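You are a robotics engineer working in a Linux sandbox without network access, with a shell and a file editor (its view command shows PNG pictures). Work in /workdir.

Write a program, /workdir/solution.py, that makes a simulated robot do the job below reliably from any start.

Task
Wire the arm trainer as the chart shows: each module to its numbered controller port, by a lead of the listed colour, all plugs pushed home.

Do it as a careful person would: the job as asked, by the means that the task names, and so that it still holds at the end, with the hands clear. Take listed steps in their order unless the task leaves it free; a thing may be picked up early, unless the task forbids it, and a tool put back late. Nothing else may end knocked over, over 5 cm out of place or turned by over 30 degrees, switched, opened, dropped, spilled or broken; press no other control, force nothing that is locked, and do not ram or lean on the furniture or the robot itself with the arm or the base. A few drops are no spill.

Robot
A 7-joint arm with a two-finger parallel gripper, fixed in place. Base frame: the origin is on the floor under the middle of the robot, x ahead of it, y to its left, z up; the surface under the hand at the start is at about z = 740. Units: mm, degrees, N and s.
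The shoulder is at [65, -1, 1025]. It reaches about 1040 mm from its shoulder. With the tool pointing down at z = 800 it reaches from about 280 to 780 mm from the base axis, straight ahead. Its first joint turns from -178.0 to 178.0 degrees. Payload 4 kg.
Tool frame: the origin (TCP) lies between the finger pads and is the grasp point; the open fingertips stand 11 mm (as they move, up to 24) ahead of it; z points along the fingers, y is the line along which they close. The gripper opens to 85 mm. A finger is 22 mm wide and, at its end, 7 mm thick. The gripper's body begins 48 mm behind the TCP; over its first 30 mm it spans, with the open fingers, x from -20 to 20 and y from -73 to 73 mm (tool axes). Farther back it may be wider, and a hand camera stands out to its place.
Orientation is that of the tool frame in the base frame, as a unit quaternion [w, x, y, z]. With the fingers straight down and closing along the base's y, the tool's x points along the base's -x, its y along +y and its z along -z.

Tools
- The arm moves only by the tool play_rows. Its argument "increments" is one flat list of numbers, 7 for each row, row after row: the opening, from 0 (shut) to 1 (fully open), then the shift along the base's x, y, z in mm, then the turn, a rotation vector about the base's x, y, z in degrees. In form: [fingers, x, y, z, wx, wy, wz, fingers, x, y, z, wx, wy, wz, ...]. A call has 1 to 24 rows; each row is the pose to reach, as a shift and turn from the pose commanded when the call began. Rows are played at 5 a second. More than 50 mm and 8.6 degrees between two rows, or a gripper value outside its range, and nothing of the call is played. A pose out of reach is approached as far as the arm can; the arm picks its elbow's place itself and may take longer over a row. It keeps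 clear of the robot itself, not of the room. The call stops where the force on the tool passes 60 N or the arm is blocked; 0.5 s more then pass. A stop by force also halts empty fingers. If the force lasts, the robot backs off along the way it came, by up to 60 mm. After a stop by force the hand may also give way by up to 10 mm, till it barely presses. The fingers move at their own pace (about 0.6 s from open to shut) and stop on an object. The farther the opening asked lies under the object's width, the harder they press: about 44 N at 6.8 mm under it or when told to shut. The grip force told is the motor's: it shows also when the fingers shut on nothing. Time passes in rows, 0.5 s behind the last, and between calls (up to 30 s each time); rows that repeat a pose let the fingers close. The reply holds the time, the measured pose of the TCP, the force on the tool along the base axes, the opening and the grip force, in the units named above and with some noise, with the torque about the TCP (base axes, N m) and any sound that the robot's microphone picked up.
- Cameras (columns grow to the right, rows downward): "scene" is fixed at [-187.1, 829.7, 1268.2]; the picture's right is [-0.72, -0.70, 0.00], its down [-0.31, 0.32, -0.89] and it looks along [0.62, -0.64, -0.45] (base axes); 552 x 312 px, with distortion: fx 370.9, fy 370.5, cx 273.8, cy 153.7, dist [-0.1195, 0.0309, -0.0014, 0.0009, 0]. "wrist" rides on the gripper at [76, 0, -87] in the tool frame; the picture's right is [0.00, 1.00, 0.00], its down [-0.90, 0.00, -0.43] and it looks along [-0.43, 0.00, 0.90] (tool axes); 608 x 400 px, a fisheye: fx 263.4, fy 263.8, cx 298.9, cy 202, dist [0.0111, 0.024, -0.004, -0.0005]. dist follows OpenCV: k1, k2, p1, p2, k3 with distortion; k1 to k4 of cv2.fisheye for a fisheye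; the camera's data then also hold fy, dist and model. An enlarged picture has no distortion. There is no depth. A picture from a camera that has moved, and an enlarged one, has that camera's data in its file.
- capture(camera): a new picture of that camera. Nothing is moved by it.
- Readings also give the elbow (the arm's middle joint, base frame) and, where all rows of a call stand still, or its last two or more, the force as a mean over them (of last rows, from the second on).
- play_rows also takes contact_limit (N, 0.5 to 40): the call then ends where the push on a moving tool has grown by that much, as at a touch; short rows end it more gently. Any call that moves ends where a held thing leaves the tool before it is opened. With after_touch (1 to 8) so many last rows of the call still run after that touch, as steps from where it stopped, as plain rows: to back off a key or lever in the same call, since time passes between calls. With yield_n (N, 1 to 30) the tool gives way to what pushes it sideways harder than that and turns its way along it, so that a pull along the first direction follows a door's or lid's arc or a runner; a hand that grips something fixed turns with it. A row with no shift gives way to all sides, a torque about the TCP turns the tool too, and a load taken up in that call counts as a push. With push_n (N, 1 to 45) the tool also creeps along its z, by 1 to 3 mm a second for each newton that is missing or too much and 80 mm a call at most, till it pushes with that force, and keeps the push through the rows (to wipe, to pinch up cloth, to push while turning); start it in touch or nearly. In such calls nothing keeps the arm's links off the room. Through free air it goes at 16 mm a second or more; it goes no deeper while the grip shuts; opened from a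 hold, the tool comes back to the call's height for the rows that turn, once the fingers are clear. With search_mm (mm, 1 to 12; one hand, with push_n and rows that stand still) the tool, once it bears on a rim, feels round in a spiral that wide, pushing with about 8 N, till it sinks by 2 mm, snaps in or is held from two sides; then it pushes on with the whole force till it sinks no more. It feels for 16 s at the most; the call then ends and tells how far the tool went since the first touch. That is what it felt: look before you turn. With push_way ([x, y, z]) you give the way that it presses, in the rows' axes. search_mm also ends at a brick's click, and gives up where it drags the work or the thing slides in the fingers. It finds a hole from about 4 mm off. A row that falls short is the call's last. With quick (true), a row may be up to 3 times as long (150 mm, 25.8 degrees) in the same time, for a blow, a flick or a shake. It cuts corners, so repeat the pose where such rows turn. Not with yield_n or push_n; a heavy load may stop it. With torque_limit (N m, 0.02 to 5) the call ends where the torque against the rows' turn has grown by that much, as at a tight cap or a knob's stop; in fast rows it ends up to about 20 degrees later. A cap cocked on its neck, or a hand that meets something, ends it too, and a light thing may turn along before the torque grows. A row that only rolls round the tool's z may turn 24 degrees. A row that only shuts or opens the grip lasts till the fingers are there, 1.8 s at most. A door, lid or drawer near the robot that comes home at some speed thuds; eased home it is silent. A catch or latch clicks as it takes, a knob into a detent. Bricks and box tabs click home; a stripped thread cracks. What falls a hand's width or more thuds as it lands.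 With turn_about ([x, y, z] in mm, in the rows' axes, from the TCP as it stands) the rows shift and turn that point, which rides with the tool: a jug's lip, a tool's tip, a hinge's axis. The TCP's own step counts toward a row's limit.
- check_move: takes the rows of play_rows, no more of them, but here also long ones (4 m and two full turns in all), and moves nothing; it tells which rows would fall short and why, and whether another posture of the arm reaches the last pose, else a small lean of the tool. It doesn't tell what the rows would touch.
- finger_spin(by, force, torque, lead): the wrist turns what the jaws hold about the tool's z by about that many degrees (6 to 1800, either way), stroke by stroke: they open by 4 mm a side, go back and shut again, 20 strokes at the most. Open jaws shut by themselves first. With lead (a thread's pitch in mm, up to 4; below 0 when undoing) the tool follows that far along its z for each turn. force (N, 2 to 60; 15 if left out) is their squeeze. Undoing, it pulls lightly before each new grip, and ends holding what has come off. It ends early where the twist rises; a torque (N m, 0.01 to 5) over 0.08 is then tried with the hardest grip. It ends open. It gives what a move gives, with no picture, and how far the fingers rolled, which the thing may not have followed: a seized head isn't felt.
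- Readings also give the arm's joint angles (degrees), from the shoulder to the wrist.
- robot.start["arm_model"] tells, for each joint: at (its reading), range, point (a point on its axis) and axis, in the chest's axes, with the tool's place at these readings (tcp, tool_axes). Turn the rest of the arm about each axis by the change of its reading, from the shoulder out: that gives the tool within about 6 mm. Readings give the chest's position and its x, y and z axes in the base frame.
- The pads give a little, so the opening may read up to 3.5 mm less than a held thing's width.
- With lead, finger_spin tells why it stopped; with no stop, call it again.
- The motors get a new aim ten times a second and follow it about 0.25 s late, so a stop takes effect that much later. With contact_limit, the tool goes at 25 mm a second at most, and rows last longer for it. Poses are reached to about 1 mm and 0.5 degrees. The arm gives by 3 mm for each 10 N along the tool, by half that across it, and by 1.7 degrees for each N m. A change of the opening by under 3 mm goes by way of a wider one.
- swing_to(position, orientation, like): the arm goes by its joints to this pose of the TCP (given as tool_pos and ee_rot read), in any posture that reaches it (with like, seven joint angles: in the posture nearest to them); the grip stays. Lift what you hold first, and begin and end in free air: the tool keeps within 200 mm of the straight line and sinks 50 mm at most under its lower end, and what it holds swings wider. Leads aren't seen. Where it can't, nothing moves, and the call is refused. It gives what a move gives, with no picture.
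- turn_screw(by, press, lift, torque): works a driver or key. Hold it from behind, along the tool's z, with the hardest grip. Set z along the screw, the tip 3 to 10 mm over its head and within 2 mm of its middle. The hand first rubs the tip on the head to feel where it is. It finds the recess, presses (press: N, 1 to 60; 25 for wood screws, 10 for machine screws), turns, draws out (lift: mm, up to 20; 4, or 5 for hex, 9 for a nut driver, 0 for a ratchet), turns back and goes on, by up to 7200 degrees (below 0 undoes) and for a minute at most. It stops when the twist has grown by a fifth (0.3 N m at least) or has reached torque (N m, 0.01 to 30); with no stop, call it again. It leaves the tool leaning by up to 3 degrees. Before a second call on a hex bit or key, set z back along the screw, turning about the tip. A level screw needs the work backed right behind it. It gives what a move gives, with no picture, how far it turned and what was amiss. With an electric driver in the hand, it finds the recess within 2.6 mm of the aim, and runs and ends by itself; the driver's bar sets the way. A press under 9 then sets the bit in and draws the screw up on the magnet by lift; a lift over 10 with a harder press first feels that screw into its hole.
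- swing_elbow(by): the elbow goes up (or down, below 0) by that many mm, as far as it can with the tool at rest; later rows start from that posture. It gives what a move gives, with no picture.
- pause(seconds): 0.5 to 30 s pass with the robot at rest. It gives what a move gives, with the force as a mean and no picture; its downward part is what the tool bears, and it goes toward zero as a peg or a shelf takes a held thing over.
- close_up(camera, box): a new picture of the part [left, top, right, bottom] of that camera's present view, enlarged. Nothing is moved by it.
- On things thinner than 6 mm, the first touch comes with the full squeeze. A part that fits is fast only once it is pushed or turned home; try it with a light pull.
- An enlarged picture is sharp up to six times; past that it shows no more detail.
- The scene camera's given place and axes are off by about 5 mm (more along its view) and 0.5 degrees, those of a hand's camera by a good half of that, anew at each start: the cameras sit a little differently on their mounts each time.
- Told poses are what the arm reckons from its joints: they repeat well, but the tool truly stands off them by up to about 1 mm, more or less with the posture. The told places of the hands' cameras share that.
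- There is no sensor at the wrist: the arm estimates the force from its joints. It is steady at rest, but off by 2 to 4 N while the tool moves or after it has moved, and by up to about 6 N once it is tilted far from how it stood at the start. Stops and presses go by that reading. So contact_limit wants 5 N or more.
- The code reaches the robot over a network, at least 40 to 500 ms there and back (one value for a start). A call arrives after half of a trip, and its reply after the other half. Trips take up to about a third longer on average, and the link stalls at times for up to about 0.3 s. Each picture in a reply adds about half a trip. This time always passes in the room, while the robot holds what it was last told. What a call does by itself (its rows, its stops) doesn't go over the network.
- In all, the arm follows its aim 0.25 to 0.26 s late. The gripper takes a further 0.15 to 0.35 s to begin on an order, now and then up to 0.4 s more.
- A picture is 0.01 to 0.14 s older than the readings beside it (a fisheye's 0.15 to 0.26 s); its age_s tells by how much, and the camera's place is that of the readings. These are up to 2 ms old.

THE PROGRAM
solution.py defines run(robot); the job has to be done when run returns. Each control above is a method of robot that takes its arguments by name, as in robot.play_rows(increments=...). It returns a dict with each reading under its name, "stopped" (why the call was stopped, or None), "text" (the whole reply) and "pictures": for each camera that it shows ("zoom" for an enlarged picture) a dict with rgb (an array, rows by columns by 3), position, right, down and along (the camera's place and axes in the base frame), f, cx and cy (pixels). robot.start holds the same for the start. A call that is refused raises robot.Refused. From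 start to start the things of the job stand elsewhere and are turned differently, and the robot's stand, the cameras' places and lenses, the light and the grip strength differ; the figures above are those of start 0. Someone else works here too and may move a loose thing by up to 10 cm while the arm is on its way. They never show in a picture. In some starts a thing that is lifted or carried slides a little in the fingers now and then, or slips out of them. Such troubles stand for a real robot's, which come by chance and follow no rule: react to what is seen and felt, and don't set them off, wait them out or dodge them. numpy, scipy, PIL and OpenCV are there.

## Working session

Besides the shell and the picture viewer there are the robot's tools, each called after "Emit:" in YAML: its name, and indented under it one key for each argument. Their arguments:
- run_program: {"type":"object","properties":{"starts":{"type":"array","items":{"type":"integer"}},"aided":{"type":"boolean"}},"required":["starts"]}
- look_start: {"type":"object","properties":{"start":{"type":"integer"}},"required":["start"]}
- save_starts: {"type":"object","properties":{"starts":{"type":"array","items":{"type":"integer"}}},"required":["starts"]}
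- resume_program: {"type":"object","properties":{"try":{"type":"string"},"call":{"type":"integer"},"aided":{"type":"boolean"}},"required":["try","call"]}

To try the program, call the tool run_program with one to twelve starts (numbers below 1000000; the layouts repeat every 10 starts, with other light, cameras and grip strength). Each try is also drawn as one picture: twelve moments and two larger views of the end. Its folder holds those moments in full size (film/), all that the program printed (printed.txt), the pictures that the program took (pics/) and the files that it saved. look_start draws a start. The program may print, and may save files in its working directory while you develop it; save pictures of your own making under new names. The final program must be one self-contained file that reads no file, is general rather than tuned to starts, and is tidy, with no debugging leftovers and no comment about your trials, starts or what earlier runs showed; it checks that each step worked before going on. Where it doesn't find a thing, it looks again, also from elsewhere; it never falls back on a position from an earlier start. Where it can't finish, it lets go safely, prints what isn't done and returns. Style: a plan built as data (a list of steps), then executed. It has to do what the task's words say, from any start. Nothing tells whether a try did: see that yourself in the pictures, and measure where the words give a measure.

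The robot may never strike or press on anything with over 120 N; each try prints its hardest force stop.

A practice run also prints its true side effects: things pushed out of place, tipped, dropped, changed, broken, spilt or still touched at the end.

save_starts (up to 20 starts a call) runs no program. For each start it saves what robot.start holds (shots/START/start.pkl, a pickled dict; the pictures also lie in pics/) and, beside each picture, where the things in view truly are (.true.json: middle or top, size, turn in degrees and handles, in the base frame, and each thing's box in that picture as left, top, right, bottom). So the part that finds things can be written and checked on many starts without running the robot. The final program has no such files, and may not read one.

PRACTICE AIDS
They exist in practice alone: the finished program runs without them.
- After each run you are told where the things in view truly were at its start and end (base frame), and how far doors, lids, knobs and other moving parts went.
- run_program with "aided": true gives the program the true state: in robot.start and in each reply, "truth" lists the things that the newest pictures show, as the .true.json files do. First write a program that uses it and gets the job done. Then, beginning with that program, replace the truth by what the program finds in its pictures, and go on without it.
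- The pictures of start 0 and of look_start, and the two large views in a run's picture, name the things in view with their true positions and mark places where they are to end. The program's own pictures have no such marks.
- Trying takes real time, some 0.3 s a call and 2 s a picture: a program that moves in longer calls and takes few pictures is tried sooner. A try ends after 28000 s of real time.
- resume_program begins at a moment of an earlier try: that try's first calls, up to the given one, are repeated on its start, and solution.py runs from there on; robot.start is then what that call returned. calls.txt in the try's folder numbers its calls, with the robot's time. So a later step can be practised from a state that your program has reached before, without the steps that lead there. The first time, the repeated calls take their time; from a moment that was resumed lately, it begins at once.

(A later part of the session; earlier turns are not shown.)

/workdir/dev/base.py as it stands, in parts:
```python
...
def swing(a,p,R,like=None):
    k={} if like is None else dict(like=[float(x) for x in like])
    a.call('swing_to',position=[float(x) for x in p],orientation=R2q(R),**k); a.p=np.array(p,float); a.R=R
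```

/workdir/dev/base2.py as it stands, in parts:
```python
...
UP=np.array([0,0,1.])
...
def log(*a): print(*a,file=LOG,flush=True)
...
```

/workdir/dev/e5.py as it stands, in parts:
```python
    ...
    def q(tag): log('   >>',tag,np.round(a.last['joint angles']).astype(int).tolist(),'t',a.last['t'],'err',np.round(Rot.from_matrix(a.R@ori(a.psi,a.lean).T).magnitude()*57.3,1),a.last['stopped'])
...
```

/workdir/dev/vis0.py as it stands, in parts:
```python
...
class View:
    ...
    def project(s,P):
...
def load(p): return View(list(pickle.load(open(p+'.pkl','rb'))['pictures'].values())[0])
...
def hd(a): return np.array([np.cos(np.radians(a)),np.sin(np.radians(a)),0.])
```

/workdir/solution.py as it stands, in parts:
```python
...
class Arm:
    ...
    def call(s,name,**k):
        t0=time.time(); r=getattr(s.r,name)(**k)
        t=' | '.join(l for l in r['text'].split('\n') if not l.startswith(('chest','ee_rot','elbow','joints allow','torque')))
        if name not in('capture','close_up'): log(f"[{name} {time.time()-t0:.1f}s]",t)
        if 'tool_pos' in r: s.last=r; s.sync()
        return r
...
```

```bash
cd /workdir; cat > /tmp/t.py <<'E'
import sys; sys.path.insert(0,'dev')
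from vis0 import *
import re,json
d='runs/005_start0/'
b=load(d+'v0')
C,ang=pickle.load(open(d+'C.pkl','rb')); u=hd(ang); UP=np.array([0,0,1.])
def unfish(px):
    xy=(np.array(px,float)-b.pp)/b.f; r=np.linalg.norm(xy); t=r
    for _ in range(20): k=b.k; t=r/(1+t*t*(k[0]+t*t*(k[1]+t*t*(k[2]+t*t*k[3]))))
    return xy/r*np.tan(t)
for n,P,half in [('v0a',C-u*110,105),('v0b',C+u*110,105),('v0l',C-u*340-UP*30,115),('v0r',C+u*340-UP*30,115)]:
    px=b.project(P); box=[int(x) for x in [max(0,px[0]-half),max(0,px[1]-half),min(608,px[0]+half),min(400,px[1]+half)]]
    v=load(d+n); h,w=v.rgb.shape[:2]
    print(n,box,(w,h),v.f.round(1),'extent',(-v.pp/v.f).round(3),((np.array([w,h])-v.pp)/v.f).round(3))
    print('   corners',[unfish(p).round(2).tolist() for p in [(box[0],box[1]),(box[2],box[1]),(box[0],box[3]),(box[2],box[3])]])
s=pickle.load(open('shots/0/start.pkl','rb')); print(s.keys()); print(s['arm_model']); print({k:v for k,v in s['pictures']['wrist'].items() if k!='rgb'})
print({k:v for k,v in pickle.load(open(d+'v0a.pkl','rb'))['pictures']['zoom'].items() if k!='rgb'})
E
python /tmp/t.py; cat runs/006_start0/pics/009_zoom.json
```

```text
v0a [123, 53, 333, 263] (608, 608) [591.1 591.1] extent [-0.883 -0.75 ] [0.145 0.279]
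   corners [[-0.88, -0.75], [0.15, -0.63], [-0.79, 0.28], [0.13, 0.24]]
v0b [264, 53, 474, 263] (608, 608) [592.5 592.5] extent [-0.148 -0.748] [0.878 0.278]
   corners [[-0.15, -0.63], [0.88, -0.75], [-0.14, 0.24], [0.79, 0.27]]
v0l [6, 51, 236, 281] (608, 608) [228.3 228.3] extent [-2.143 -2.143] [0.52 0.52]
   corners [[-2.22, -1.14], [-0.27, -0.65], [-1.93, 0.52], [-0.25, 0.31]]
v0r [361, 51, 591, 281] (608, 608) [228.4 228.4] extent [-0.516 -2.144] [2.146 0.518]
   corners [[0.27, -0.65], [2.21, -1.14], [0.25, 0.31], [1.91, 0.52]]
dict_keys(['stopped', 'text', 't', 'tool_pos', 'ee_rot', 'force', 'torque', 'opening', 'finger_force', 'joint angles', 'elbow', 'chest position', 'chest axes', 'pictures', 'arm_model'])
{'at': [80.96, 7.12, -0.16, 91.96, -0.03, 80.89, 98.86], 'range': [[-175.0, 175.0], [-126.0, 126.0], [-175.0, 175.0], [2.0, 145.0], [-175.0, 175.0], [-117.0, 117.0], [-175.0, 175.0]], 'point': [[60.0, 0.0, -128.4], [65.3, -0.8, 0.0], [75.7, 23.9, 208.8], [73.5, 50.6, 417.5], [99.0, 254.9, 384.6], [115.0, 358.3, 367.9], [114.7, 358.5, 200.5]], 'axis': [[0.0, 0.0, 1.0], [-0.9876, 0.1572, 0.0], [-0.0195, -0.1223, -0.9923], [-0.988, 0.1545, 0.0003], [-0.1525, -0.9756, 0.1578], [-0.988, 0.1546, 0.0008], [0.0007, -0.0007, 1.0]], 'slides': [False, False, False, False, False, False, False], 'tcp': [114.6, 358.6, 58.4], 'tool_axes': [[-1.0, 0.0006, 0.0007], [0.0006, 1.0, 0.0007], [-0.0007, 0.0007, -1.0]]}
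{'position': array([  37.6,  358.6, 1169.4]), 'right': array([3.e-04, 1.e+00, 6.e-04]), 'down': array([ 9.024e-01, -5.000e-04,  4.309e-01]), 'along': array([ 4.309e-01,  4.000e-04, -9.024e-01]), 'f': 263.4, 'cx': 298.9, 'cy': 202.0, 'fy': 263.8, 'dist': array([ 0.0111,  0.024 , -0.004 , -0.0005]), 'model': 'fisheye', 'age_s': 0.241}
{'position': array([ 489.1,  211.4, 1179.2]), 'right': array([ 6.956e-01, -7.184e-01,  4.000e-04]), 'down': array([-0.7184, -0.6956, -0.0052]), 'along': array([ 0.0039,  0.0034, -1.    ]), 'f': 591.1, 'cx': 522.0, 'cy': 443.3, 'age_s': 0.247}
{"position": [189.6, 388.0, 880.2], "right": [-0.7212, -0.6927, -0.0016], "down": [-0.5697, 0.5945, -0.5675], "along": [0.394, -0.4083, -0.8234], "f": 1265.0, "cx": 298.1, "cy": 159.2, "age_s": 0.251}
```

```bash
cd /workdir; cat dev/e5.py; cat > /tmp/t.py <<'E'
import re,numpy as np
from scipy.spatial.transform import Rotation as Rot
def Rz(a): return Rot.from_euler('z',a,degrees=True).as_matrix()
def Ry(a): return Rot.from_euler('y',a,degrees=True).as_matrix()
for f in ['runs/007_start0/log.txt','runs/006_start0/log.txt']:
  last=None
  for l in open(f):
    m=re.search(r'tool_pos: \[(.*?)\].*joint angles: \[(.*?)\](.*)',l)
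    if not m: continue
    p=np.array(eval(m[1])); q=np.array(eval(m[2]))
    if last is not None and np.abs(q-last).max()<12: continue
    last=q
    R=Rz(q[0])@Ry(q[1])@Rz(-q[2])@Ry(q[3])@Rz(-q[4])@Ry(q[5])@Rz(-q[6])@Rz(180)
    w=p-309.5*R[:,2]-[60,0,1025]; d=np.linalg.norm(w); a,b=420.8,314.4
    q1=np.degrees(np.arctan2(w[1],w[0])); q4=np.arccos(np.clip((d*d-a*a-b*b)/(2*a*b),-1,1)); q2=np.arccos(w[2]/d)-np.arctan2(b*np.sin(q4),a+b*np.cos(q4))
    M=(Rz(q1)@Ry(np.degrees(q2+q4))).T@R@Rz(180)
    q6=np.degrees(np.arccos(M[2,2])); q5=-np.degrees(np.arctan2(M[1,2],M[0,2])); q7=-np.degrees(np.arctan2(M[2,1],-M[2,0]))
    z=R[:,2]; ax=np.cross([0,0,-1],z); s=np.linalg.norm(ax)+1e-9; t=ax/s*np.arctan2(s,-z[2]); U=Rot.from_rotvec(-t).as_matrix()@R
    rel=(np.degrees(np.arctan2(U[1,0],U[0,0]))-q1+180)%360-180
    print('d',round(d),'tilt',round(np.degrees(np.linalg.norm(t))),'rel',round(rel),'nom',np.round([q5,q6,q7]),'act',q[[2,4,5,6]].round(),m[3][:50])
E
python /tmp/t.py
```

```text
def run(robot):
    a=Arm(robot)
    def q(tag): log('   >>',tag,np.round(a.last['joint angles']).astype(int).tolist(),'t',a.last['t'],'err',np.round(Rot.from_matrix(a.R@ori(a.psi,a.lean).T).magnitude()*57.3,1),a.last['stopped'])
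    az=8
    for rel in (-45,-20,0,35):
        a.go(hd(az)*600+UP*1000,psi=az+rel,lean=0,g=0.3); q(f'vert {rel}')
        a.go(hd(az)*760+UP*900,lean=60); q('lean')
        a.go(hd(az)*760+UP*830); q('low')
        a.go(hd(az)*740+UP*1150); q('high')
        s=-1 if rel<=0 else 1
        a.go(hd(az)*640+UP*950,psi=az+rel+s*30,lean=10); q('mid')
        a.go(hd(az+10)*600+UP*900,psi=az+s*140,lean=-30); q('ins')
        if rel==-45:
            rows=[]
            for d,w in (([0,0,100],[0,0,-90]),([400,0,0],[0,0,-90]),([0,0,0],[0,0,90]),([0,0,0],[0,0,170])): rows+=[0.3,*d,*w]
            t0=time.time(); r=robot.check_move(increments=rows); log('   >>',time.time()-t0,r)
            a.shot('s1',cam='scene',box=[200,0,400,200])
    a.go(hd(70)*430+UP*1000,psi=44+0,lean=0); q('show')
    a.shot('s2',cam='scene'); 
    from_=a.p
    a.shot('s3',cam='scene',box=[220,0,400,180])
    a.go(psi=-46); a.shot('s4',cam='scene',box=[220,0,400,180])
    a.call('swing_elbow',by=300); q('elbow')
    r=a.rel([0,0,0]); 
    rows=[]
    for i in range(1,7): rows+=[0.3,0,0,0,0,0,23*i]
    a.call('play_rows',increments=rows); q('roll')
    rows=[]
    for i in range(1,5): rows+=[0.3,20*i,0,0,0,0,-23*i]
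    try: a.call('play_rows',increments=rows); q('roll+shift')
    except robot.Refused as e: log('   >>',e)
d 566 tilt 0 rel -21 nom [ -0.  75. -21.] act [ 43. -20.  78.  -4.] 
d 612 tilt 0 rel -46 nom [  0.  78. -46.] act [ 49. -28.  84. -25.] 
d 547 tilt 60 rel -66 nom [  84.   53. -129.] act [ 73. -24.  22. -55.] 
d 598 tilt 60 rel -67 nom [ 64.  63. -91.] act [ 83. -14.  45. -44.] 
d 615 tilt 10 rel -81 nom [ 10.  72. -84.] act [ 63. -36.  79. -54.] 
d 436 tilt 30 rel -142 nom [ -46.   26. -103.] act [ 63. -79.  57. -80.] 
d 611 tilt 0 rel -21 nom [  0.  78. -21.] act [ 49. -28.  84.   0.] 
d 459 tilt 60 rel -32 nom [ 130.   36. -153.] act [ 27. -37. -24.   2.] 
d 521 tilt 60 rel -33 nom [ 67.  31. -81.] act [ 79. -45.  22.   9.] 
d 594 tilt 10 rel -55 nom [  9.  65. -59.] act [ 72. -45.  77. -21.] 
d 438 tilt 30 rel -141 nom [ -46.   27. -103.] act [ 76. -85.  70. -78.] 
d 612 tilt 0 rel -1 nom [-0. 78. -1.] act [ 59. -36.  87.  25.] 
d 433 tilt 60 rel -1 nom [ 178.   33. -179.] act [  61. -146.   47.  112.] 
d 499 tilt 60 rel -1 nom [ 7.  8. -7.] act [ 69. -82.  28.  66.] 
d 581 tilt 10 rel -34 nom [  7.  60. -37.] act [ 79. -53.  78.   5.] 
d 435 tilt 30 rel -142 nom [ -46.   25. -103.] act [ 85. -89.  79. -77.] 
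d 609 tilt 0 rel 34 nom [-0. 77. 34.] act [ 58. -35.  86.  59.] 
d 504 tilt 60 rel 52 nom [-100.   43.  136.] act [  24. -107.   58.  132.] 
d 559 tilt 60 rel 52 nom [-65.  49.  88.] act [ 30. -78.  60.  92.] 
d 602 tilt 11 rel 69 nom [-11.  67.  73.] act [ 40. -37.  75.  91.] 
d 485 tilt 31 rel 112 nom [43. 44. 82.] act [ 42.   4.  35. 115.] 
d 501 tilt 1 rel -34 nom [  0.  67. -34.] act [ 32. -10.  68. -24.] 
d 501 tilt 0 rel -124 nom [  -0.   68. -124.] act [  32.  -10.   68. -113.] 
d 502 tilt 0 rel 14 nom [ 0. 68. 14.] act [-73.  34.  77. -19.] 
d 490 tilt 0 rel -78 nom [ -0.  69. -78.] act [ 22.  -5.  70. -72.] 
d 489 tilt 0 rel -116 nom [   0.   67. -116.] act [  30.   -8.   68. -106.] 
d 556 tilt 60 rel -139 nom [  34.   92. -156.] act [  27.   19.   84. -140.] 
d 611 tilt 0 rel -116 nom [   0.   95. -116.] act [  16.   -4.   96. -112.] 
d 562 tilt 0 rel -117 nom [  -0.   81. -117.] act [  14.   -5.   82. -113.] 
d 456 tilt 0 rel -99 nom [  0.  52. -99.] act [ 16.  -8.  53. -91.] 
d 383 tilt 30 rel -98 nom [-50.  40. -58.] act [  8. -53.  43. -54.] 
d 372 tilt 30 rel -95 nom [-58.  36. -43.] act [  4. -61.  38. -41.]  | stopped in row 14: the force on the tool change
d 416 tilt 30 rel -90 nom [-38.  56. -67.] act [ 11. -41.  58. -64.] 
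```

```bash
mkdir -p /workdir/src; cd /workdir/src; cat > a_base.py <<'E'
"""Wires the arm trainer as its chart shows.

The hand camera surveys the trainer and reads the chart; from that a plan is made, one step for
each lead. A plug lies flat but goes in upright, so it is gripped at a slant from behind and the
hand then tips over. While the first plug of a lead is carried, the second hangs free and is laid
down where it can be gripped in the same way.

Poses are 4 x 4 matrices in the base frame (or stacks of them); units are mm, degrees and N.
A plug's frame lies in the middle of its body, with x along the pin.
"""
from collections import namedtuple
from functools import lru_cache

import cv2
import numpy as np
from numpy.linalg import inv, norm
from scipy.optimize import least_squares, linear_sum_assignment
from scipy.spatial.transform import Rotation

UP = np.array([0.0, 0.0, 1.0])
TABLE_Z = 740.0

# The leads.
BODY = np.array([13.0, 6.0, 6.0])       # half sizes of a plug's body
ROUNDING = 1.3                          # radius of its edges
TIP = np.array([27.0, 0.0, 0.0])        # end of the pin
BOOT = np.array([-21.0, 0.0, 0.0])      # where the cable leaves the plug
PIN = 14.0
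CABLE = 290.0
BEND = 17.0                             # radius in which a cable sags
COLOURS = {"red": (-12, 12, 0.50),      # least hue, greatest hue, least saturation
           "orange": (12, 39, 0.58),
           "yellow": (39, 70, 0.55),
           "green": (105, 160, 0.42),
           "blue": (208, 236, 0.57)}

# The trainer: boxes as (left, right, near, far), heights above the mat.
SOCKETS = 20
DECK = 29.0                             # tops of the controller and the modules
MAT = (-445, 445, -185, 185)
PLATE = (-220, 220, -155, 155)
CONTROLLER = (-98, 98, -50, 50)
MODULE = (-80, 20, -40, 24)             # from its socket, as are the next two
MODULE_PART = (-76, -22, -16, 24)
MODULE_LABEL = (-79, 19, -39, -18)

# The hand.
STROKE = 85.0
FINGERTIP = 22.0                        # ahead of the TCP when nearly shut
PAD = 11.0                              # half a finger's width
AJAR = 25.0                             # the opening with which a plug is approached and left

UNFIT = 100.0                           # a pose that costs this much can't be used


class Trouble(Exception):
    """A step didn't work out as it should."""


# ---------------------------------------------------------------------------- geometry

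def wrap(angle):
    return (angle + 180) % 360 - 180


def heading(angle):
    angle = np.radians(angle)
    return np.stack([np.cos(angle), np.sin(angle), np.zeros_like(angle)], -1)


def bearing(vector):
    return np.degrees(np.arctan2(vector[..., 1], vector[..., 0]))


def level_distance(a, b):
    return norm(a[..., :2] - b[..., :2], axis=-1)


def euler(order, *angles):
    angles = np.stack(np.broadcast_arrays(*angles), -1)
    turns = Rotation.from_euler(order, angles.reshape(-1, len(order)), degrees=True)
    return turns.as_matrix().reshape(angles.shape[:-1] + (3, 3))


def turn(vector):
    turns = Rotation.from_rotvec(np.reshape(vector, (-1, 3)), degrees=True)
    return turns.as_matrix().reshape(np.shape(vector) + (3,))


def turn_between(a, b):
    """The rotation vector, in base axes, from the orientation of pose a to that of pose b."""
    return Rotation.from_matrix(b[..., :3, :3] @ inv(a[..., :3, :3])).as_rotvec(degrees=True)


def frame(axes=np.eye(3), origin=(0, 0, 0)):
    pose = np.tile(np.eye(4), np.broadcast_shapes(np.shape(axes)[:-2], np.shape(origin)[:-1]) + (1, 1))
    pose[..., :3, :3], pose[..., :3, 3] = axes, origin
    return pose


def place(pose):
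    return pose[..., :3, 3]


def shifted(pose, shift):
    return frame(pose[..., :3, :3], place(pose) + shift)


def apply(pose, points):
    """Points given in the pose's frame, in the base frame."""
    points = np.asarray(points, float)
    origin = place(pose) if pose.ndim == 2 or points.ndim == 1 else place(pose)[..., None, :]
    return points @ np.swapaxes(pose[..., :3, :3], -1, -2) + origin


def grid(*ranges):
    """All combinations of the values, one to a row."""
    return np.stack(np.meshgrid(*ranges, indexing="ij"), -1).reshape(-1, len(ranges)).astype(float)


def corners(box, z=0.0):
    left, right, near, far = box
    return np.array([[left, near, z], [right, near, z], [right, far, z], [left, far, z]], float)


def raster(box, step):
    """The points of a box as the pixels of a picture taken from above."""
    left, right, near, far = box
    x, y = np.meshgrid(np.arange(left, right, step), np.arange(far, near, -step))
    return np.dstack([x, y, np.zeros_like(x)])


def attitude(side, lean):
    """Tool axes with the camera toward the bearing `side` and the fingers leaning that way."""
    return euler("ZYX", side, -np.asarray(lean), 180)


def tilt_and_spin(pose):
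    """A tool's orientation as its tilt from straight down (a rotation vector) and its camera's bearing."""
    along = pose[..., :3, 2]
    axis = np.cross(-UP, along)
    size = norm(axis, axis=-1, keepdims=True) + 1e-12
    tilt = axis / size * np.degrees(np.arctan2(size, -along[..., 2:]))
    return tilt, bearing((turn(-tilt) @ pose[..., :3, :3])[..., 0])


def shortfall(value, least, ample):
    """The cost of a margin: 0 where it is ample, 10 at the least that will do, unfit below that."""
    return 10 * np.clip((ample - value) / (ample - least), 0, None) + UNFIT * (value < least)


# ---------------------------------------------------------------------------- pictures

class View:
    """A picture together with the camera that took it."""

    def __init__(self, rgb, pose, focal, centre, model=None, dist=None):
        self.rgb, self.pose, self.model, self.dist = rgb, pose, model, dist
        self.focal, self.centre = np.array(focal, float), np.array(centre, float)

    @classmethod
    def of(cls, picture):
        axes = np.column_stack([picture["right"], picture["down"], picture["along"]])
        pose = frame(Rotation.from_matrix(axes).as_matrix(), picture["position"])
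        return cls(picture["rgb"], pose, (picture["f"], picture.get("fy", picture["f"])),
                   (picture["cx"], picture["cy"]), picture.get("model"), picture.get("dist"))

    def pixels(self, local):
        """Where points given in the camera's frame appear."""
        if self.model == "fisheye":
            radius = norm(local[..., :2], axis=-1, keepdims=True) + 1e-9
            angle = np.arctan2(radius, local[..., 2:])
            plane = local[..., :2] / radius * angle * np.polyval([*self.dist[3::-1], 1], angle ** 2)
        else:
            plane = local[..., :2] / np.maximum(local[..., 2:], 1e-3)
            if self.dist is not None:
                k1, k2, _, _, k3 = self.dist
                squared = np.minimum((plane ** 2).sum(-1, keepdims=True), 1.5)
                plane = plane * np.polyval([k3, k2, k1, 1], squared)
        return plane * self.focal + self.centre

    def project(self, points):
        return self.pixels(apply(inv(self.pose), points))

    def scale(self, point):
        """Pixels to the mm at that point."""
        return self.focal[0] / apply(inv(self.pose), point)[..., 2]

    def on_level(self, pixels, z):
        """The points at height z that the pixels of an undistorted picture show."""
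        plane = (np.asarray(pixels) - self.centre) / self.focal
        ray = np.concatenate([plane, np.ones_like(plane[..., :1])], -1) @ self.pose[:3, :3].T
        return place(self.pose) + ray * ((z - self.pose[2, 3]) / ray[..., 2])[..., None]

    def sample(self, points, image=None):
        """The picture (or an image that matches it) at a two-dimensional array of points."""
        pixels = self.project(points).astype(np.float32)
        return cv2.remap(self.rgb if image is None else image, pixels, None, cv2.INTER_LINEAR)


def white_balance(rgb):
    """Gains that make the picture's brighter parts grey."""
    pixels = rgb.reshape(-1, 3).astype(np.float32) + 1
    pale = pixels.min(1)
    pixels = pixels[(pale > np.percentile(pale, 55)) & (pixels.max(1) < 250)]
    return 1 / np.median(pixels / pixels.mean(1, keepdims=True), 0)


def colour_masks(rgb, gains):
    """For each colour of lead, the pixels that have it."""
    balanced = cv2.GaussianBlur(rgb.astype(np.float32) * gains.astype(np.float32), (0, 0), 0.6)
    hue, saturation, value = cv2.split(cv2.cvtColor(balanced, cv2.COLOR_RGB2HSV))
    return {name: (((hue - low) % 360 < high - low) & (saturation > least) & (value > 35)).astype(np.uint8)
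            for name, (low, high, least) in COLOURS.items()}


def morph(mask, operation, radius):
    size = 2 * max(1, int(round(radius))) + 1
    return cv2.morphologyEx(mask, operation, cv2.getStructuringElement(cv2.MORPH_ELLIPSE, (size, size)))


def blobs(mask):
    """The pixels (column, row) of each connected part of a mask."""
    count, labels, boxes, _ = cv2.connectedComponentsWithStats(mask)
    return [np.argwhere(labels[y:y + h, x:x + w] == k)[:, ::-1] + (x, y)
            for k, (x, y, w, h, _) in enumerate(boxes) if k]


def find_rings(view, plane, box, least):
    """The empty sockets that show within a box on a plane, best first."""
    step, half = 0.4, 23
    radius = np.hypot(*np.mgrid[-half:half + 1, -half:half + 1]) * step
    ring = 1.0 * ((radius > 4.4) & (radius < 7.6)) + 0.8 * ((radius > 2.2) & (radius < 3.0))
    points = apply(plane, raster(box, step))
    score = cv2.matchTemplate(view.sample(points).min(2).astype(np.float32),
                              cv2.GaussianBlur(ring.astype(np.float32), (0, 0), 0.8), cv2.TM_CCOEFF_NORMED)
    peaks = (score == morph(score, cv2.MORPH_DILATE, 10)) & (score > least)
    found = []
    for y, x in sorted(np.argwhere(peaks[1:-1, 1:-1]) + 1, key=lambda at: -score[at[0], at[1]]):
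        dx, dy = [(a - c) / (2 * (a - 2 * b + c) - 1e-9)
                  for a, b, c in (score[y, x - 1:x + 2], score[y - 1:y + 2, x])]
        found.append(points[y + half, x + half] + plane[:3, :2] @ [dx * step, -dy * step])
    return found


# A plug's outline is kept as its extent in each of these directions of the picture.
DIRECTIONS = heading(np.arange(0, 360, 15.0))[:, :2]
BODY_CORNERS = grid((-1, 1), (-1, 1), (-1, 1)) * (BODY - ROUNDING)
Sight = namedtuple("Sight", "view outline")


def plug_bodies(mask, scale):
    """The parts of a mask that are too thick to be cable."""
    mask = morph(mask, cv2.MORPH_CLOSE, 0.8 * scale)
    cores = morph(mask, cv2.MORPH_OPEN, 3.3 * scale)
    return blobs(mask & morph(cores, cv2.MORPH_DILATE, 1.2 * scale))


def outline_of(pixels):
    return (cv2.convexHull(pixels.astype(np.int32))[:, 0] @ DIRECTIONS.T).max(0) + 0.5


def misfit(pose, sight):
    """By how many mm a plug at this pose would stand out of the outline, in each direction."""
    extent = (sight.view.project(apply(pose, BODY_CORNERS)) @ DIRECTIONS.T).max(-2)
    return (extent - sight.outline) / sight.view.scale(place(pose))[..., None] + ROUNDING


def fit_plug(pose, sights, leeway):
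    """The pose that best explains the outlines, and what it leaves unexplained in the last of them.

    leeway tells how far the pose may be off along and about each of the plug's axes.
    """
    leeway = np.array(leeway, float)

    def posed(x):
        return pose @ frame(turn(x[3:] * leeway[3:]), x[:3] * leeway[:3])

    def residuals(x):
        errors = [misfit(posed(x), sight) / (0.2 + 1 / sight.view.scale(place(pose))) for sight in sights]
        errors = np.concatenate(errors)
        return np.concatenate([errors / (1 + errors ** 2) ** 0.25, x])

    best = posed(least_squares(residuals, np.zeros(6), diff_step=1e-4, max_nfev=40).x)
    return best, misfit(best, sights[-1])


E
cat > b_arm.py <<'E'
# ---------------------------------------------------------------------------- the robot

class Arm:
    """The robot's controls, in terms of poses."""

    def __init__(self, robot):
        self.robot = robot
        start = robot.start
        self.take(start)
        self.asked = min(start["opening"], STROKE)
        model = start["arm_model"]
        chest = frame(np.transpose(start["chest axes"]), start["chest position"])
        joints = apply(chest, [*model["point"], model["tcp"]])
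        self.shoulder = np.array([*joints[0, :2], joints[1, 2]])
        self.upper, self.fore, self.hand = norm(np.diff(joints[1::2], axis=0), axis=1)
        self.camera = View.of(start["pictures"]["wrist"])
        self.camera_in_tool = inv(self.pose) @ self.camera.pose
        self.mount = frame()            # how the camera truly sits, from where it is told to

    def take(self, reply):
        self.reply = reply
        self.pose = frame(Rotation.from_quat(np.roll(reply["ee_rot"], -1)).as_matrix(), reply["tool_pos"])

    def call(self, name, **arguments):
        try:
            reply = getattr(self.robot, name)(**arguments)
        except self.robot.Refused as refusal:
            raise Trouble(f"{name} was refused: {refusal}") from refusal
        if "tool_pos" in reply:
            self.take(reply)
        return reply

    def wrist(self, pose):
        """The wrist's place, from the shoulder."""
        return place(pose) - self.hand * pose[..., :3, 2] - self.shoulder

    def posture(self, pose):
        """The joint angles that reach a pose with the elbow up."""
        wrist = self.wrist(pose)
        span = norm(wrist, axis=-1)
        elbow = np.arccos(np.clip((span ** 2 - self.upper ** 2 - self.fore ** 2)
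                                  / (2 * self.upper * self.fore), -1, 1))
        shoulder = (np.arccos(wrist[..., 2] / span)
                    - np.arctan2(self.fore * np.sin(elbow), self.upper + self.fore * np.cos(elbow)))
        forearm = euler("ZY", bearing(wrist), np.degrees(shoulder + elbow))
        rest = np.swapaxes(forearm, -1, -2) @ pose[..., :3, :3]
        return np.degrees([np.radians(bearing(wrist)), shoulder, 0 * span, elbow,
                           -np.arctan2(rest[..., 1, 2], rest[..., 0, 2]),
                           np.arccos(np.clip(rest[..., 2, 2], -1, 1)),
                           np.arctan2(rest[..., 2, 1], rest[..., 2, 0])])

    def strain(self, pose):
        """The cost of a pose for being near the limits of the arm."""
        wrist = self.wrist(pose)
        span = norm(wrist, axis=-1)
        bend, roll = self.posture(pose)[5:]
        spin = abs(wrap(tilt_and_spin(pose)[1] - bearing(wrist)))
        return (shortfall(self.upper + self.fore - span, 14, 45) + shortfall(span, 275, 340)
                + shortfall(norm(wrist[..., :2], axis=-1), 220, 300) + shortfall(-bend, -110, -95)
                + shortfall(-spin, -152, -130) + (bend > 45) * shortfall(-abs(roll), -170, -150))

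    def path(self, start, goal, gentle=False):
        """Poses from start to goal, a row apart; the hand never rolls past its stop."""
        (tilt0, spin0), (tilt1, spin1) = tilt_and_spin(start), tilt_and_spin(goal)
        side0, side1 = bearing(self.wrist(start)), bearing(self.wrist(goal))
        spin = wrap(side1 - side0) + wrap(spin1 - side1) - wrap(spin0 - side0)

        def between(part):
            axes = turn(tilt0 + np.outer(part, tilt1 - tilt0)) @ attitude(spin0 + part * spin, 0)
            return frame(axes, place(start) + np.outer(part, place(goal) - place(start)))

        fine = between(np.linspace(0, 1, 41))
        fastest = 40 * norm(turn_between(fine[:-1], fine[1:]), axis=1).max()
        rows = max(norm(place(goal) - place(start)) / 46, fastest / 8, 1)
        count = int(np.ceil(max(1.5 * rows, 8) if gentle else rows))
        part = np.arange(1, count + 1) / count
        return between(part ** 2 * (3 - 2 * part) if gentle else part)

    def play(self, rows, **options):
        rows = [float(x) for row in rows for x in (self.asked / STROKE, *row)]
        return self.call("play_rows", increments=rows, **options)

    def move(self, *goals, gentle=False):
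        """Goes through the poses in free air and comes to rest at the last."""
        poses = [self.pose]
        for goal in goals:
            poses += list(self.path(poses[-1], goal, gentle))
        poses = np.array(poses[1:] + poses[-1:])
        for first in range(0, len(poses), 24):
            part = poses[first:first + 24]
            if norm(place(part[0]) - place(self.pose)) > 50 or norm(turn_between(self.pose, part[0])) > 8.6:
                break
            reply = self.play(np.hstack([place(part) - place(self.pose), turn_between(self.pose, part)]))
            if reply["stopped"]:
                raise Trouble(f"a move was stopped: {reply['stopped']}")
        if not self.is_at(goals[-1]):
            self.swing(goals[-1])

    def is_at(self, goal):
        return norm(place(goal) - place(self.pose)) < 4 and norm(turn_between(self.pose, goal)) < 3

    def swing(self, goal):
        """Goes to a pose by the joints, into the usual posture."""
        dbg("SWING", place(goal), "from", place(self.pose), self.reply["joint angles"])  #D
        quaternion = np.roll(Rotation.from_matrix(goal[:3, :3]).as_quat(), 1)
        self.call("swing_to", position=place(goal).tolist(), orientation=quaternion.tolist(),
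                  like=self.posture(goal).tolist())
        if not self.is_at(goal):
            raise Trouble("the arm didn't get where it should")

    def unwind(self):
        """Takes up the usual posture if the arm has drifted far from it."""
        drift = abs(np.array(self.reply["joint angles"]) - self.posture(self.pose))
        if drift[4:].max() > 35:
            self.swing(self.pose)

    def feel(self, shift, step=2.0, limit=6.0):
        """Moves slowly by a shift, or till the tool touches something; tells whether it did."""
        count = int(np.clip(np.ceil(norm(shift) / step), 1, 24))
        rows = [[*(shift * (k + 1) / count), 0, 0, 0] for k in range(count)]
        return bool(self.play(rows, contact_limit=limit)["stopped"])

    def nudge(self, shift, count=1):
        """Shifts the arm's aim, whatever the tool bears."""
        return self.play([[*(shift * min(k + 1, count) / count), 0, 0, 0] for k in range(count + 1)])

    def fingers(self, opening):
        self.asked = opening
        self.play([[0] * 6] * 2)

    def holds(self):
        return self.asked == 0 and self.reply["opening"] > 2

    def photo(self, points):
        """An enlarged picture from the hand camera that covers the points."""
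        local = apply(inv(self.pose @ self.camera_in_tool @ self.mount), points)
        plane = np.clip(local[:, :2] / np.maximum(local[:, 2:], 1), -1.45, 1.45)
        (x0, y0), (x1, y1) = plane.min(0), plane.max(0)
        quad = self.camera.pixels(grid((x0, x1), (y0, y1), (1,))).reshape(2, 2, 2)
        box = np.array([quad[0, :, 0].max(), quad[:, 0, 1].max(), quad[1, :, 0].min(), quad[:, 1, 1].min()])
        box = np.clip(box, 0, self.camera.rgb.shape[1::-1] * 2)
        view = View.of(self.call("close_up", camera="wrist", box=[int(x) for x in box])["pictures"]["zoom"])
        view.pose = view.pose @ self.mount
        return view

    def aimed(self, point, distance, side, lean):
        """The pose from which the camera looks straight at a point."""
        axes = attitude(side, lean)
        return frame(axes, point - axes @ apply(self.camera_in_tool, distance * UP))


E
cat > c_survey.py <<'E'
# ---------------------------------------------------------------------------- the survey

def find_mat(pictures):
    """The rough frame of the trainer's deck, from the blue mat; its y points away from the robot."""
    points = raster((-1200, 1200, -1200, 1200), 10) + (TABLE_Z + 15) * UP
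    blue = 0
    for view in map(View.of, pictures):
        red, green, tint = cv2.split(cv2.GaussianBlur(view.rgb * white_balance(view.rgb), (0, 0), 1))
        mask = (tint - red > 0.13 * (tint + 15)) & (tint > 1.03 * green) & (tint > 35)
        blue = np.maximum(blue, view.sample(points, mask.astype(np.float32)))
    fits = []
    for angle in range(0, 180, 2):
        x, y, _ = abs(raster((-550, 551, -551, 550), 10) @ euler("Z", angle)).transpose(2, 0, 1)
        shape = 1.5 * ((x < MAT[1]) & (y < MAT[3])) - 0.5 * ((x < MAT[1] + 40) & (y < MAT[3] + 40))
        score = cv2.filter2D(blue, -1, shape.astype(np.float32), borderType=cv2.BORDER_CONSTANT)
        fits.append((score.max() / (shape > 0).sum(), angle, score.argmax()))
    share, angle, index = max(fits)
    if share < 0.25:
        return None
    centre = points.reshape(-1, 3)[index] + 25 * UP
    return frame(euler("Z", angle if heading(angle + 90) @ centre > 0 else angle - 180), centre)


def search_mat(arm):
    """Finds the mat in the first pictures, or else by looking round."""
    deck = find_mat(arm.robot.start["pictures"].values())
    pictures = []
    for side in (60, 20, -20, -60):
        if deck is not None:
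            break
        arm.move(frame(attitude(side, 25), 450 * heading(side) + (TABLE_Z + 380) * UP))
        pictures += arm.call("capture", camera="wrist")["pictures"].values()
        deck = find_mat(pictures)
    if deck is None:
        raise Trouble("the trainer's mat is nowhere to be seen")
    return deck


def calibrate(views, deck):
    """The camera's true mount and the sockets' places, from the rings that several views show."""
    groups = []
    for view in views:
        for ring in find_rings(view, deck, (-260, 260, -200, 200), 0.72):
            group = next((g for g in groups if norm(g[0][1] - ring) < 15), None)
            if group is None:
                groups.append(group := [])
            group.append((view, ring))
    groups = sorted(groups, key=len, reverse=True)[:SOCKETS]
    if len(groups) < SOCKETS or len(groups[-1]) < 2:
        return None
    index = np.array([k for k, group in enumerate(groups) for _ in group])
    to_camera = np.array([inv(view.pose) for group in groups for view, _ in group])
    seen = np.array([apply(inv(view.pose), ring) for group in groups for view, ring in group])

    def unpack(x):
        return frame(turn(x[3:6]), x[:3]), np.column_stack([x[7:].reshape(-1, 2), np.full(SOCKETS, x[6])])

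    def residuals(x):
        mount, sockets = unpack(x)
        local = apply(inv(mount) @ to_camera, sockets[index, None])[:, 0]
        errors = local[:, :2] - seen[:, :2] / seen[:, 2:] * local[:, 2:]
        return np.concatenate([errors.ravel() / 0.3, x[:3] / 3, x[3:6] / 0.4])

    guess = np.concatenate([np.zeros(6), [deck[2, 3]], *[group[0][1][:2] for group in groups]])
    return unpack(least_squares(residuals, guess, loss="soft_l1").x)


def lettering(shade):
    """The writing in a strip (bright on dark), cut out and brought to a standard size."""
    shade = cv2.normalize(shade.astype(np.float32), None, 0, 255, cv2.NORM_MINMAX).astype(np.uint8)
    _, ink = cv2.threshold(shade, 0, 1, cv2.THRESH_OTSU)
    letters = [part for part in blobs(ink) if np.ptp(part[:, 1]) > 0.18 * len(ink)
               and part.min() > 0 and (part.max(0) < np.array(ink.shape[::-1]) - 1).all()]
    if not letters:
        raise Trouble("some writing can't be read")
    x, y, width, height = cv2.boundingRect(np.vstack(letters).astype(np.int32))
    cut = cv2.resize(shade[y:y + height, x:x + width].astype(np.float32), (96, 24), interpolation=cv2.INTER_AREA)
    cut = cv2.GaussianBlur(cut, (0, 0), 1.2)
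    return (cut - cut.mean()).ravel() / norm(cut - cut.mean())


def pair_up(written, printed):
    """For each piece of writing on the chart, the index of the same one on the trainer."""
    likeness = np.array(written) @ np.array(printed).T
    rows, matches = linear_sum_assignment(-likeness)
    dbg("likeness", likeness[rows, matches], "next", np.sort(likeness, 1)[:, -2])  #D
    if likeness[rows, matches].min() < 0.4:
        raise Trouble("the chart's writing doesn't match the trainer's")
    return matches


def chart_bars(view, gains, count):
    """The chart's coloured bars from top to bottom, as (colour, left end, right end)."""
    pale = view.rgb.min(2)
    paper = morph(pale, cv2.MORPH_DILATE, 6) > 0.8 * np.percentile(pale, 90)
    bars = []
    for colour, mask in colour_masks(view.rgb, gains).items():
        for part in blobs(morph(mask, cv2.MORPH_CLOSE, 1)):
            if len(part) < 80 or paper[part[:, 1], part[:, 0]].mean() < 0.6:
                continue
            along, across = np.linalg.svd(part - part.mean(0), full_matrices=False)[2]
            reach = part @ along * np.sign(along[0])
            if np.ptp(reach) > 3 * np.ptp(part @ across):
                ends = part[reach < reach.min() + 2].mean(0), part[reach > reach.max() - 2].mean(0)
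                bars.append((len(part), colour, *ends))
    if len(bars) < count:
        raise Trouble("the chart isn't fully in view")
    bars = sorted(bars, key=lambda bar: -bar[0])[:count]
    return sorted((bar[1:] for bar in bars), key=lambda bar: bar[1][1] + bar[2][1])


def chart_layout(bars):
    """Maps the chart (a bar runs from x = 0 to 1; y counts rows) to pixels."""
    ends = np.array([end for bar in bars for end in bar[1:]])
    sheet = grid(range(len(bars)), (0, 1))[:, ::-1]
    warp, _ = cv2.findHomography(sheet, ends)

    def to_pixels(points):
        return cv2.perspectiveTransform(np.array(points, np.float32, ndmin=3), warp)

    if warp is None or norm(to_pixels(sheet)[0] - ends, axis=1).max() > 0.06 * norm(ends[1] - ends[0]):
        raise Trouble("the chart's rows aren't made out")
    return to_pixels


def read_chart(arm, deck, gains, count):
    """The chart's rows as (colour, lettering of the number, lettering of the name)."""
    wide = arm.photo(apply(deck, grid((-330, 330), (200, 440), (0,)).tolist() + [[0, 380, 330]]))
    extent = chart_layout(chart_bars(wide, gains, count))(grid((-0.4, 2.2), (-0.8, count - 0.2)))[0]
    rays = np.column_stack([(extent - wide.centre) / wide.focal, np.ones(4)])
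    view = arm.photo(apply(wide.pose, 500 * rays))
    bars = chart_bars(view, gains, count)
    to_pixels = chart_layout(bars)

    def strip(left, right, row):
        points = np.dstack(np.meshgrid(np.arange(left, right, 0.003), row + np.linspace(-0.46, 0.46, 48)))
        return lettering(255 - cv2.remap(view.rgb.max(2), to_pixels(points), None, cv2.INTER_LINEAR,
                                         borderMode=cv2.BORDER_REPLICATE))

    return [(bar[0], strip(-0.27, -0.02, row), strip(1.015, 2.04, row)) for row, bar in enumerate(bars)]


def hand_points(opening):
    """Points on the fingers' ends and on the rest of the hand, in the tool frame."""
    sides = np.array([-1, 1])
    pads = np.vstack([grid((-PAD, 0, PAD), sides * (opening / 2 + 1), (FINGERTIP, 12)),
                      grid((-PAD, 0, PAD), sides * (opening / 2 + 7), (FINGERTIP, 15)),
                      grid((-PAD, PAD), sides * (opening / 2 + 14), (14, 2))])
    round_parts = [heading(np.arange(0, 360, 30.0)) * radius + z * UP
                   for radius, z in ((40, -78), (40, -105), (44, -140), (48, -190), (52, -250), (55, -310))]
    rest = np.vstack([grid((-PAD, PAD), sides * (opening / 2 + 16), (-12,)),
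                      grid((-14, 14), sides * 44, (-25,)), grid((-14, 14), sides * 56, (-45,)),
                      grid((-14, 14), sides * 68, (-68,)), grid((-20, 20), (-20, 0, 20), (-16, -38, -60)),
                      grid((-54,), (-16, 0, 16), (-83, -102, -122)),
                      grid((68, 87), (-13, 13), (-82,)), grid((95,), (-13, 13), (-102,)),
                      grid((75,), (-45, -15, 15, 45), (-145, -170)), *round_parts])
    return pads, rest


class Relief:
    """How high things stand on the table, as a map from above."""

    STEP, HALF = 2.0, 760

    def __init__(self, centre):
        self.corner = centre[:2] - self.HALF
        self.heights = np.full((int(2 * self.HALF / self.STEP),) * 2, TABLE_Z, np.float32)

    def cells(self, points):
        return np.clip(np.rint((points[..., :2] - self.corner) / self.STEP).astype(int), 0, len(self.heights) - 1)

    def add(self, pose, box, top):
        """Puts a block on the map, given in the frame of a pose."""
        outline = apply(pose, corners(box, top))
        block = cv2.fillConvexPoly(np.zeros(self.heights.shape, np.uint8), self.cells(outline), 1) > 0
        self.heights[block] = np.maximum(self.heights[block], outline[:, 2].max())

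    def at(self, points, image=None):
        cells = self.cells(points)
        return (self.heights if image is None else image)[cells[..., 1], cells[..., 0]]

    def copy(self, margin=0):
        other = Relief(self.corner + self.HALF)
        other.heights = morph(self.heights, cv2.MORPH_DILATE, margin / self.STEP) if margin else self.heights.copy()
        return other


Plug = namedtuple("Plug", "colour pose sight strand")


class Bench:
    """What is known of the trainer and the leads; `look` brings it up to date."""

    def __init__(self, arm):
        self.arm = arm
        arm.fingers(AJAR)
        self.home = search_mat(arm)                     # the deck's frame as it stood at first
        arm.mount, sockets = self.measure_sockets()
        gaps = np.sort(norm(sockets[:, None] - sockets, axis=2))[:, 1]
        order = np.argsort(gaps)
        self.ports, self.modules = np.split(order, 2)   # the ports stand closer together
        ports = sockets[self.ports]
        along = np.linalg.svd(ports - ports.mean(0))[2][0]
        self.home = frame(euler("Z", bearing(along * np.sign(along @ self.home[:3, 0]))), ports.mean(0))
        self.deck = self.home
        self.layout = apply(inv(self.deck), sockets)
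        self.seated = {}                                # socket: (colour, pose of its plug)
        self.gains = self.marks = None
        self.look()
        dbg("mount", place(arm.mount), turn_between(frame(), arm.mount), "deck", place(self.deck), bearing(self.deck[:3, 0]))  #D

    def measure_sockets(self):
        views = []
        stands = [(90, 9, 330, 0), (90, 42, 400, 40), (165, 28, 330, 0), (15, 28, 330, 0),
                  (130, 15, 300, -20), (50, 15, 300, -20)]
        for number, (side, lean, distance, ahead) in enumerate(stands):
            side += bearing(self.home[:3, 0])
            self.arm.move(self.arm.aimed(apply(self.home, [0, ahead, 0]), distance, side, lean))
            views += [self.arm.photo(apply(self.home, corners(box)))
                      for box in ((-170, 50, -150, 165), (10, 230, -150, 165))]
            if number >= 3 and (found := calibrate(views, self.home)):
                return found
        raise Trouble("not all of the trainer's sockets are found")

    def socket(self, index):
        return apply(self.deck, self.layout[index])

    def read_wiring(self):
        """The chart's rows as (colour, port's socket, module's socket, port's place on the chart)."""
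        for across in (0, -120, 120):
            try:
                self.look(across)
                names = [self.printed(socket, MODULE_LABEL) for socket in self.modules]
                numbers = [self.printed(socket, (-16, 16, 9, 28) if self.layout[socket, 1] > 0
                                        else (-16, 16, -28, -9)) for socket in self.ports]
                self.arm.move(self.arm.aimed(apply(self.home, [across, 190, 0]), 460,
                                             bearing(self.home[:3, 1]), 58))
                colours, chart_numbers, chart_names = zip(*read_chart(self.arm, self.home, self.gains, len(names)))
                return list(zip(colours, self.ports[pair_up(chart_numbers, numbers)],
                                self.modules[pair_up(chart_names, names)]))
            except Trouble as trouble:
                dbg("chart", trouble)  #D
                reason = trouble
        raise reason

    def printed(self, socket, box):
        return lettering(self.top.sample(apply(self.deck, self.layout[socket] + raster(box, 0.3))).min(2))

    def look(self, across=0.0):
        """Looks down on it all, from the middle or from farther along the mat."""
        side = bearing(self.home[:3, 1])
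        axes = attitude(side, 16)
        eye = apply(self.home, [across, -70, 420 - DECK])
        self.arm.move(frame(axes, eye - axes @ place(self.arm.camera_in_tool)))
        self.arm.unwind()
        self.top = self.top_view()
        if self.gains is None:
            self.gains = white_balance(self.top.sample(apply(self.deck, raster(PLATE, 1))))
        self.masks = colour_masks(self.top.rgb, self.gains)
        self.follow_trainer()
        for socket in list(self.seated):
            if find_rings(self.top, shifted(self.deck, self.socket(socket) - place(self.deck)),
                          (-13, 13, -13, 13), 0.75):
                dbg("UNSEATED", socket)  #D
                del self.seated[socket]
        self.map_relief()
        self.find_plugs()
        dbg_top(self)  #D

    def top_view(self):
        """Three enlarged pictures, put together as one that looks straight down."""
        views = [self.arm.photo(apply(self.home, corners((left, left + 400, -200, 215), -DECK)))
                 for left in (-560, 160, -200)]
        pose = frame(self.home[:3, :3] @ euler("X", 180), place(views[0].pose))
        (x, y, height), step = apply(inv(self.home), place(pose)) + DECK * UP, 0.7
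        top = View(np.zeros((int(560 / step), int(1240 / step), 3), np.uint8), pose, [height / step] * 2,
                   ((620 + x) / step, (290 - y) / step))
        quad = apply(self.home, corners(PLATE))
        for view in views:
            warp = cv2.getPerspectiveTransform(*[v.project(quad).astype(np.float32) for v in (view, top)])
            cv2.warpPerspective(view.rgb, warp, top.rgb.shape[1::-1], top.rgb, borderMode=cv2.BORDER_TRANSPARENT)
        return top

    def follow_trainer(self):
        """Finds the deck anew by the marks that are printed on it."""
        points = apply(self.deck, raster((-340, 340, -270, 270), 0.6))
        features, traits = cv2.SIFT_create(3000).detectAndCompute(self.top.sample(points).min(2), None)
        found = apply(self.deck, [(0.6 * f.pt[0] - 340, 270 - 0.6 * f.pt[1], 0) for f in features])
        if self.marks is None:
            local = apply(inv(self.deck), found)
            left, right, near, far = MODULE_LABEL
            offset = local[:, None] - self.layout[self.modules]
            flat = ((abs(local[:, 0]) < CONTROLLER[1] - 5) & (abs(local[:, 1]) < CONTROLLER[3] - 3)
                    | ((offset[..., 0] > left) & (offset[..., 0] < right)
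                       & (offset[..., 1] > near) & (offset[..., 1] < far)).any(1))
            self.marks = local[flat, :2], traits[flat]
        pairs = [(a.queryIdx, a.trainIdx) for a, b in cv2.BFMatcher().knnMatch(self.marks[1], traits, k=2)
                 if a.distance < 0.85 * b.distance]
        if len(pairs) < 12:
            raise Trouble("the trainer isn't made out")
        before, now = self.marks[0][[a for a, _ in pairs]], found[[b for _, b in pairs], :2]
        motion, agree = cv2.estimateAffinePartial2D(before, now, ransacReprojThreshold=1.2)
        if motion is None or agree.sum() < 12:
            raise Trouble("the trainer isn't made out")
        before, now = before[agree[:, 0] > 0].mean(0), now[agree[:, 0] > 0].mean(0)
        axes = euler("Z", bearing(motion[:, 0]))
        self.deck = frame(axes, [*(now - axes[:2, :2] @ before), self.deck[2, 3]])
        dbg("deck", apply(inv(self.home), place(self.deck)), round(float(bearing(self.deck[:3, 0]) - bearing(self.home[:3, 0])), 2), "marks", int(agree.sum()))  #D

    def map_relief(self):
        """Maps what a plug can lie on (ground) and what the hand has to keep off (solid)."""
        self.ground = Relief(place(self.home))
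        self.ground.add(self.home, MAT, -DECK)
        self.ground.add(self.deck, PLATE, 8 - DECK)
        self.ground.add(self.deck, CONTROLLER, 0)
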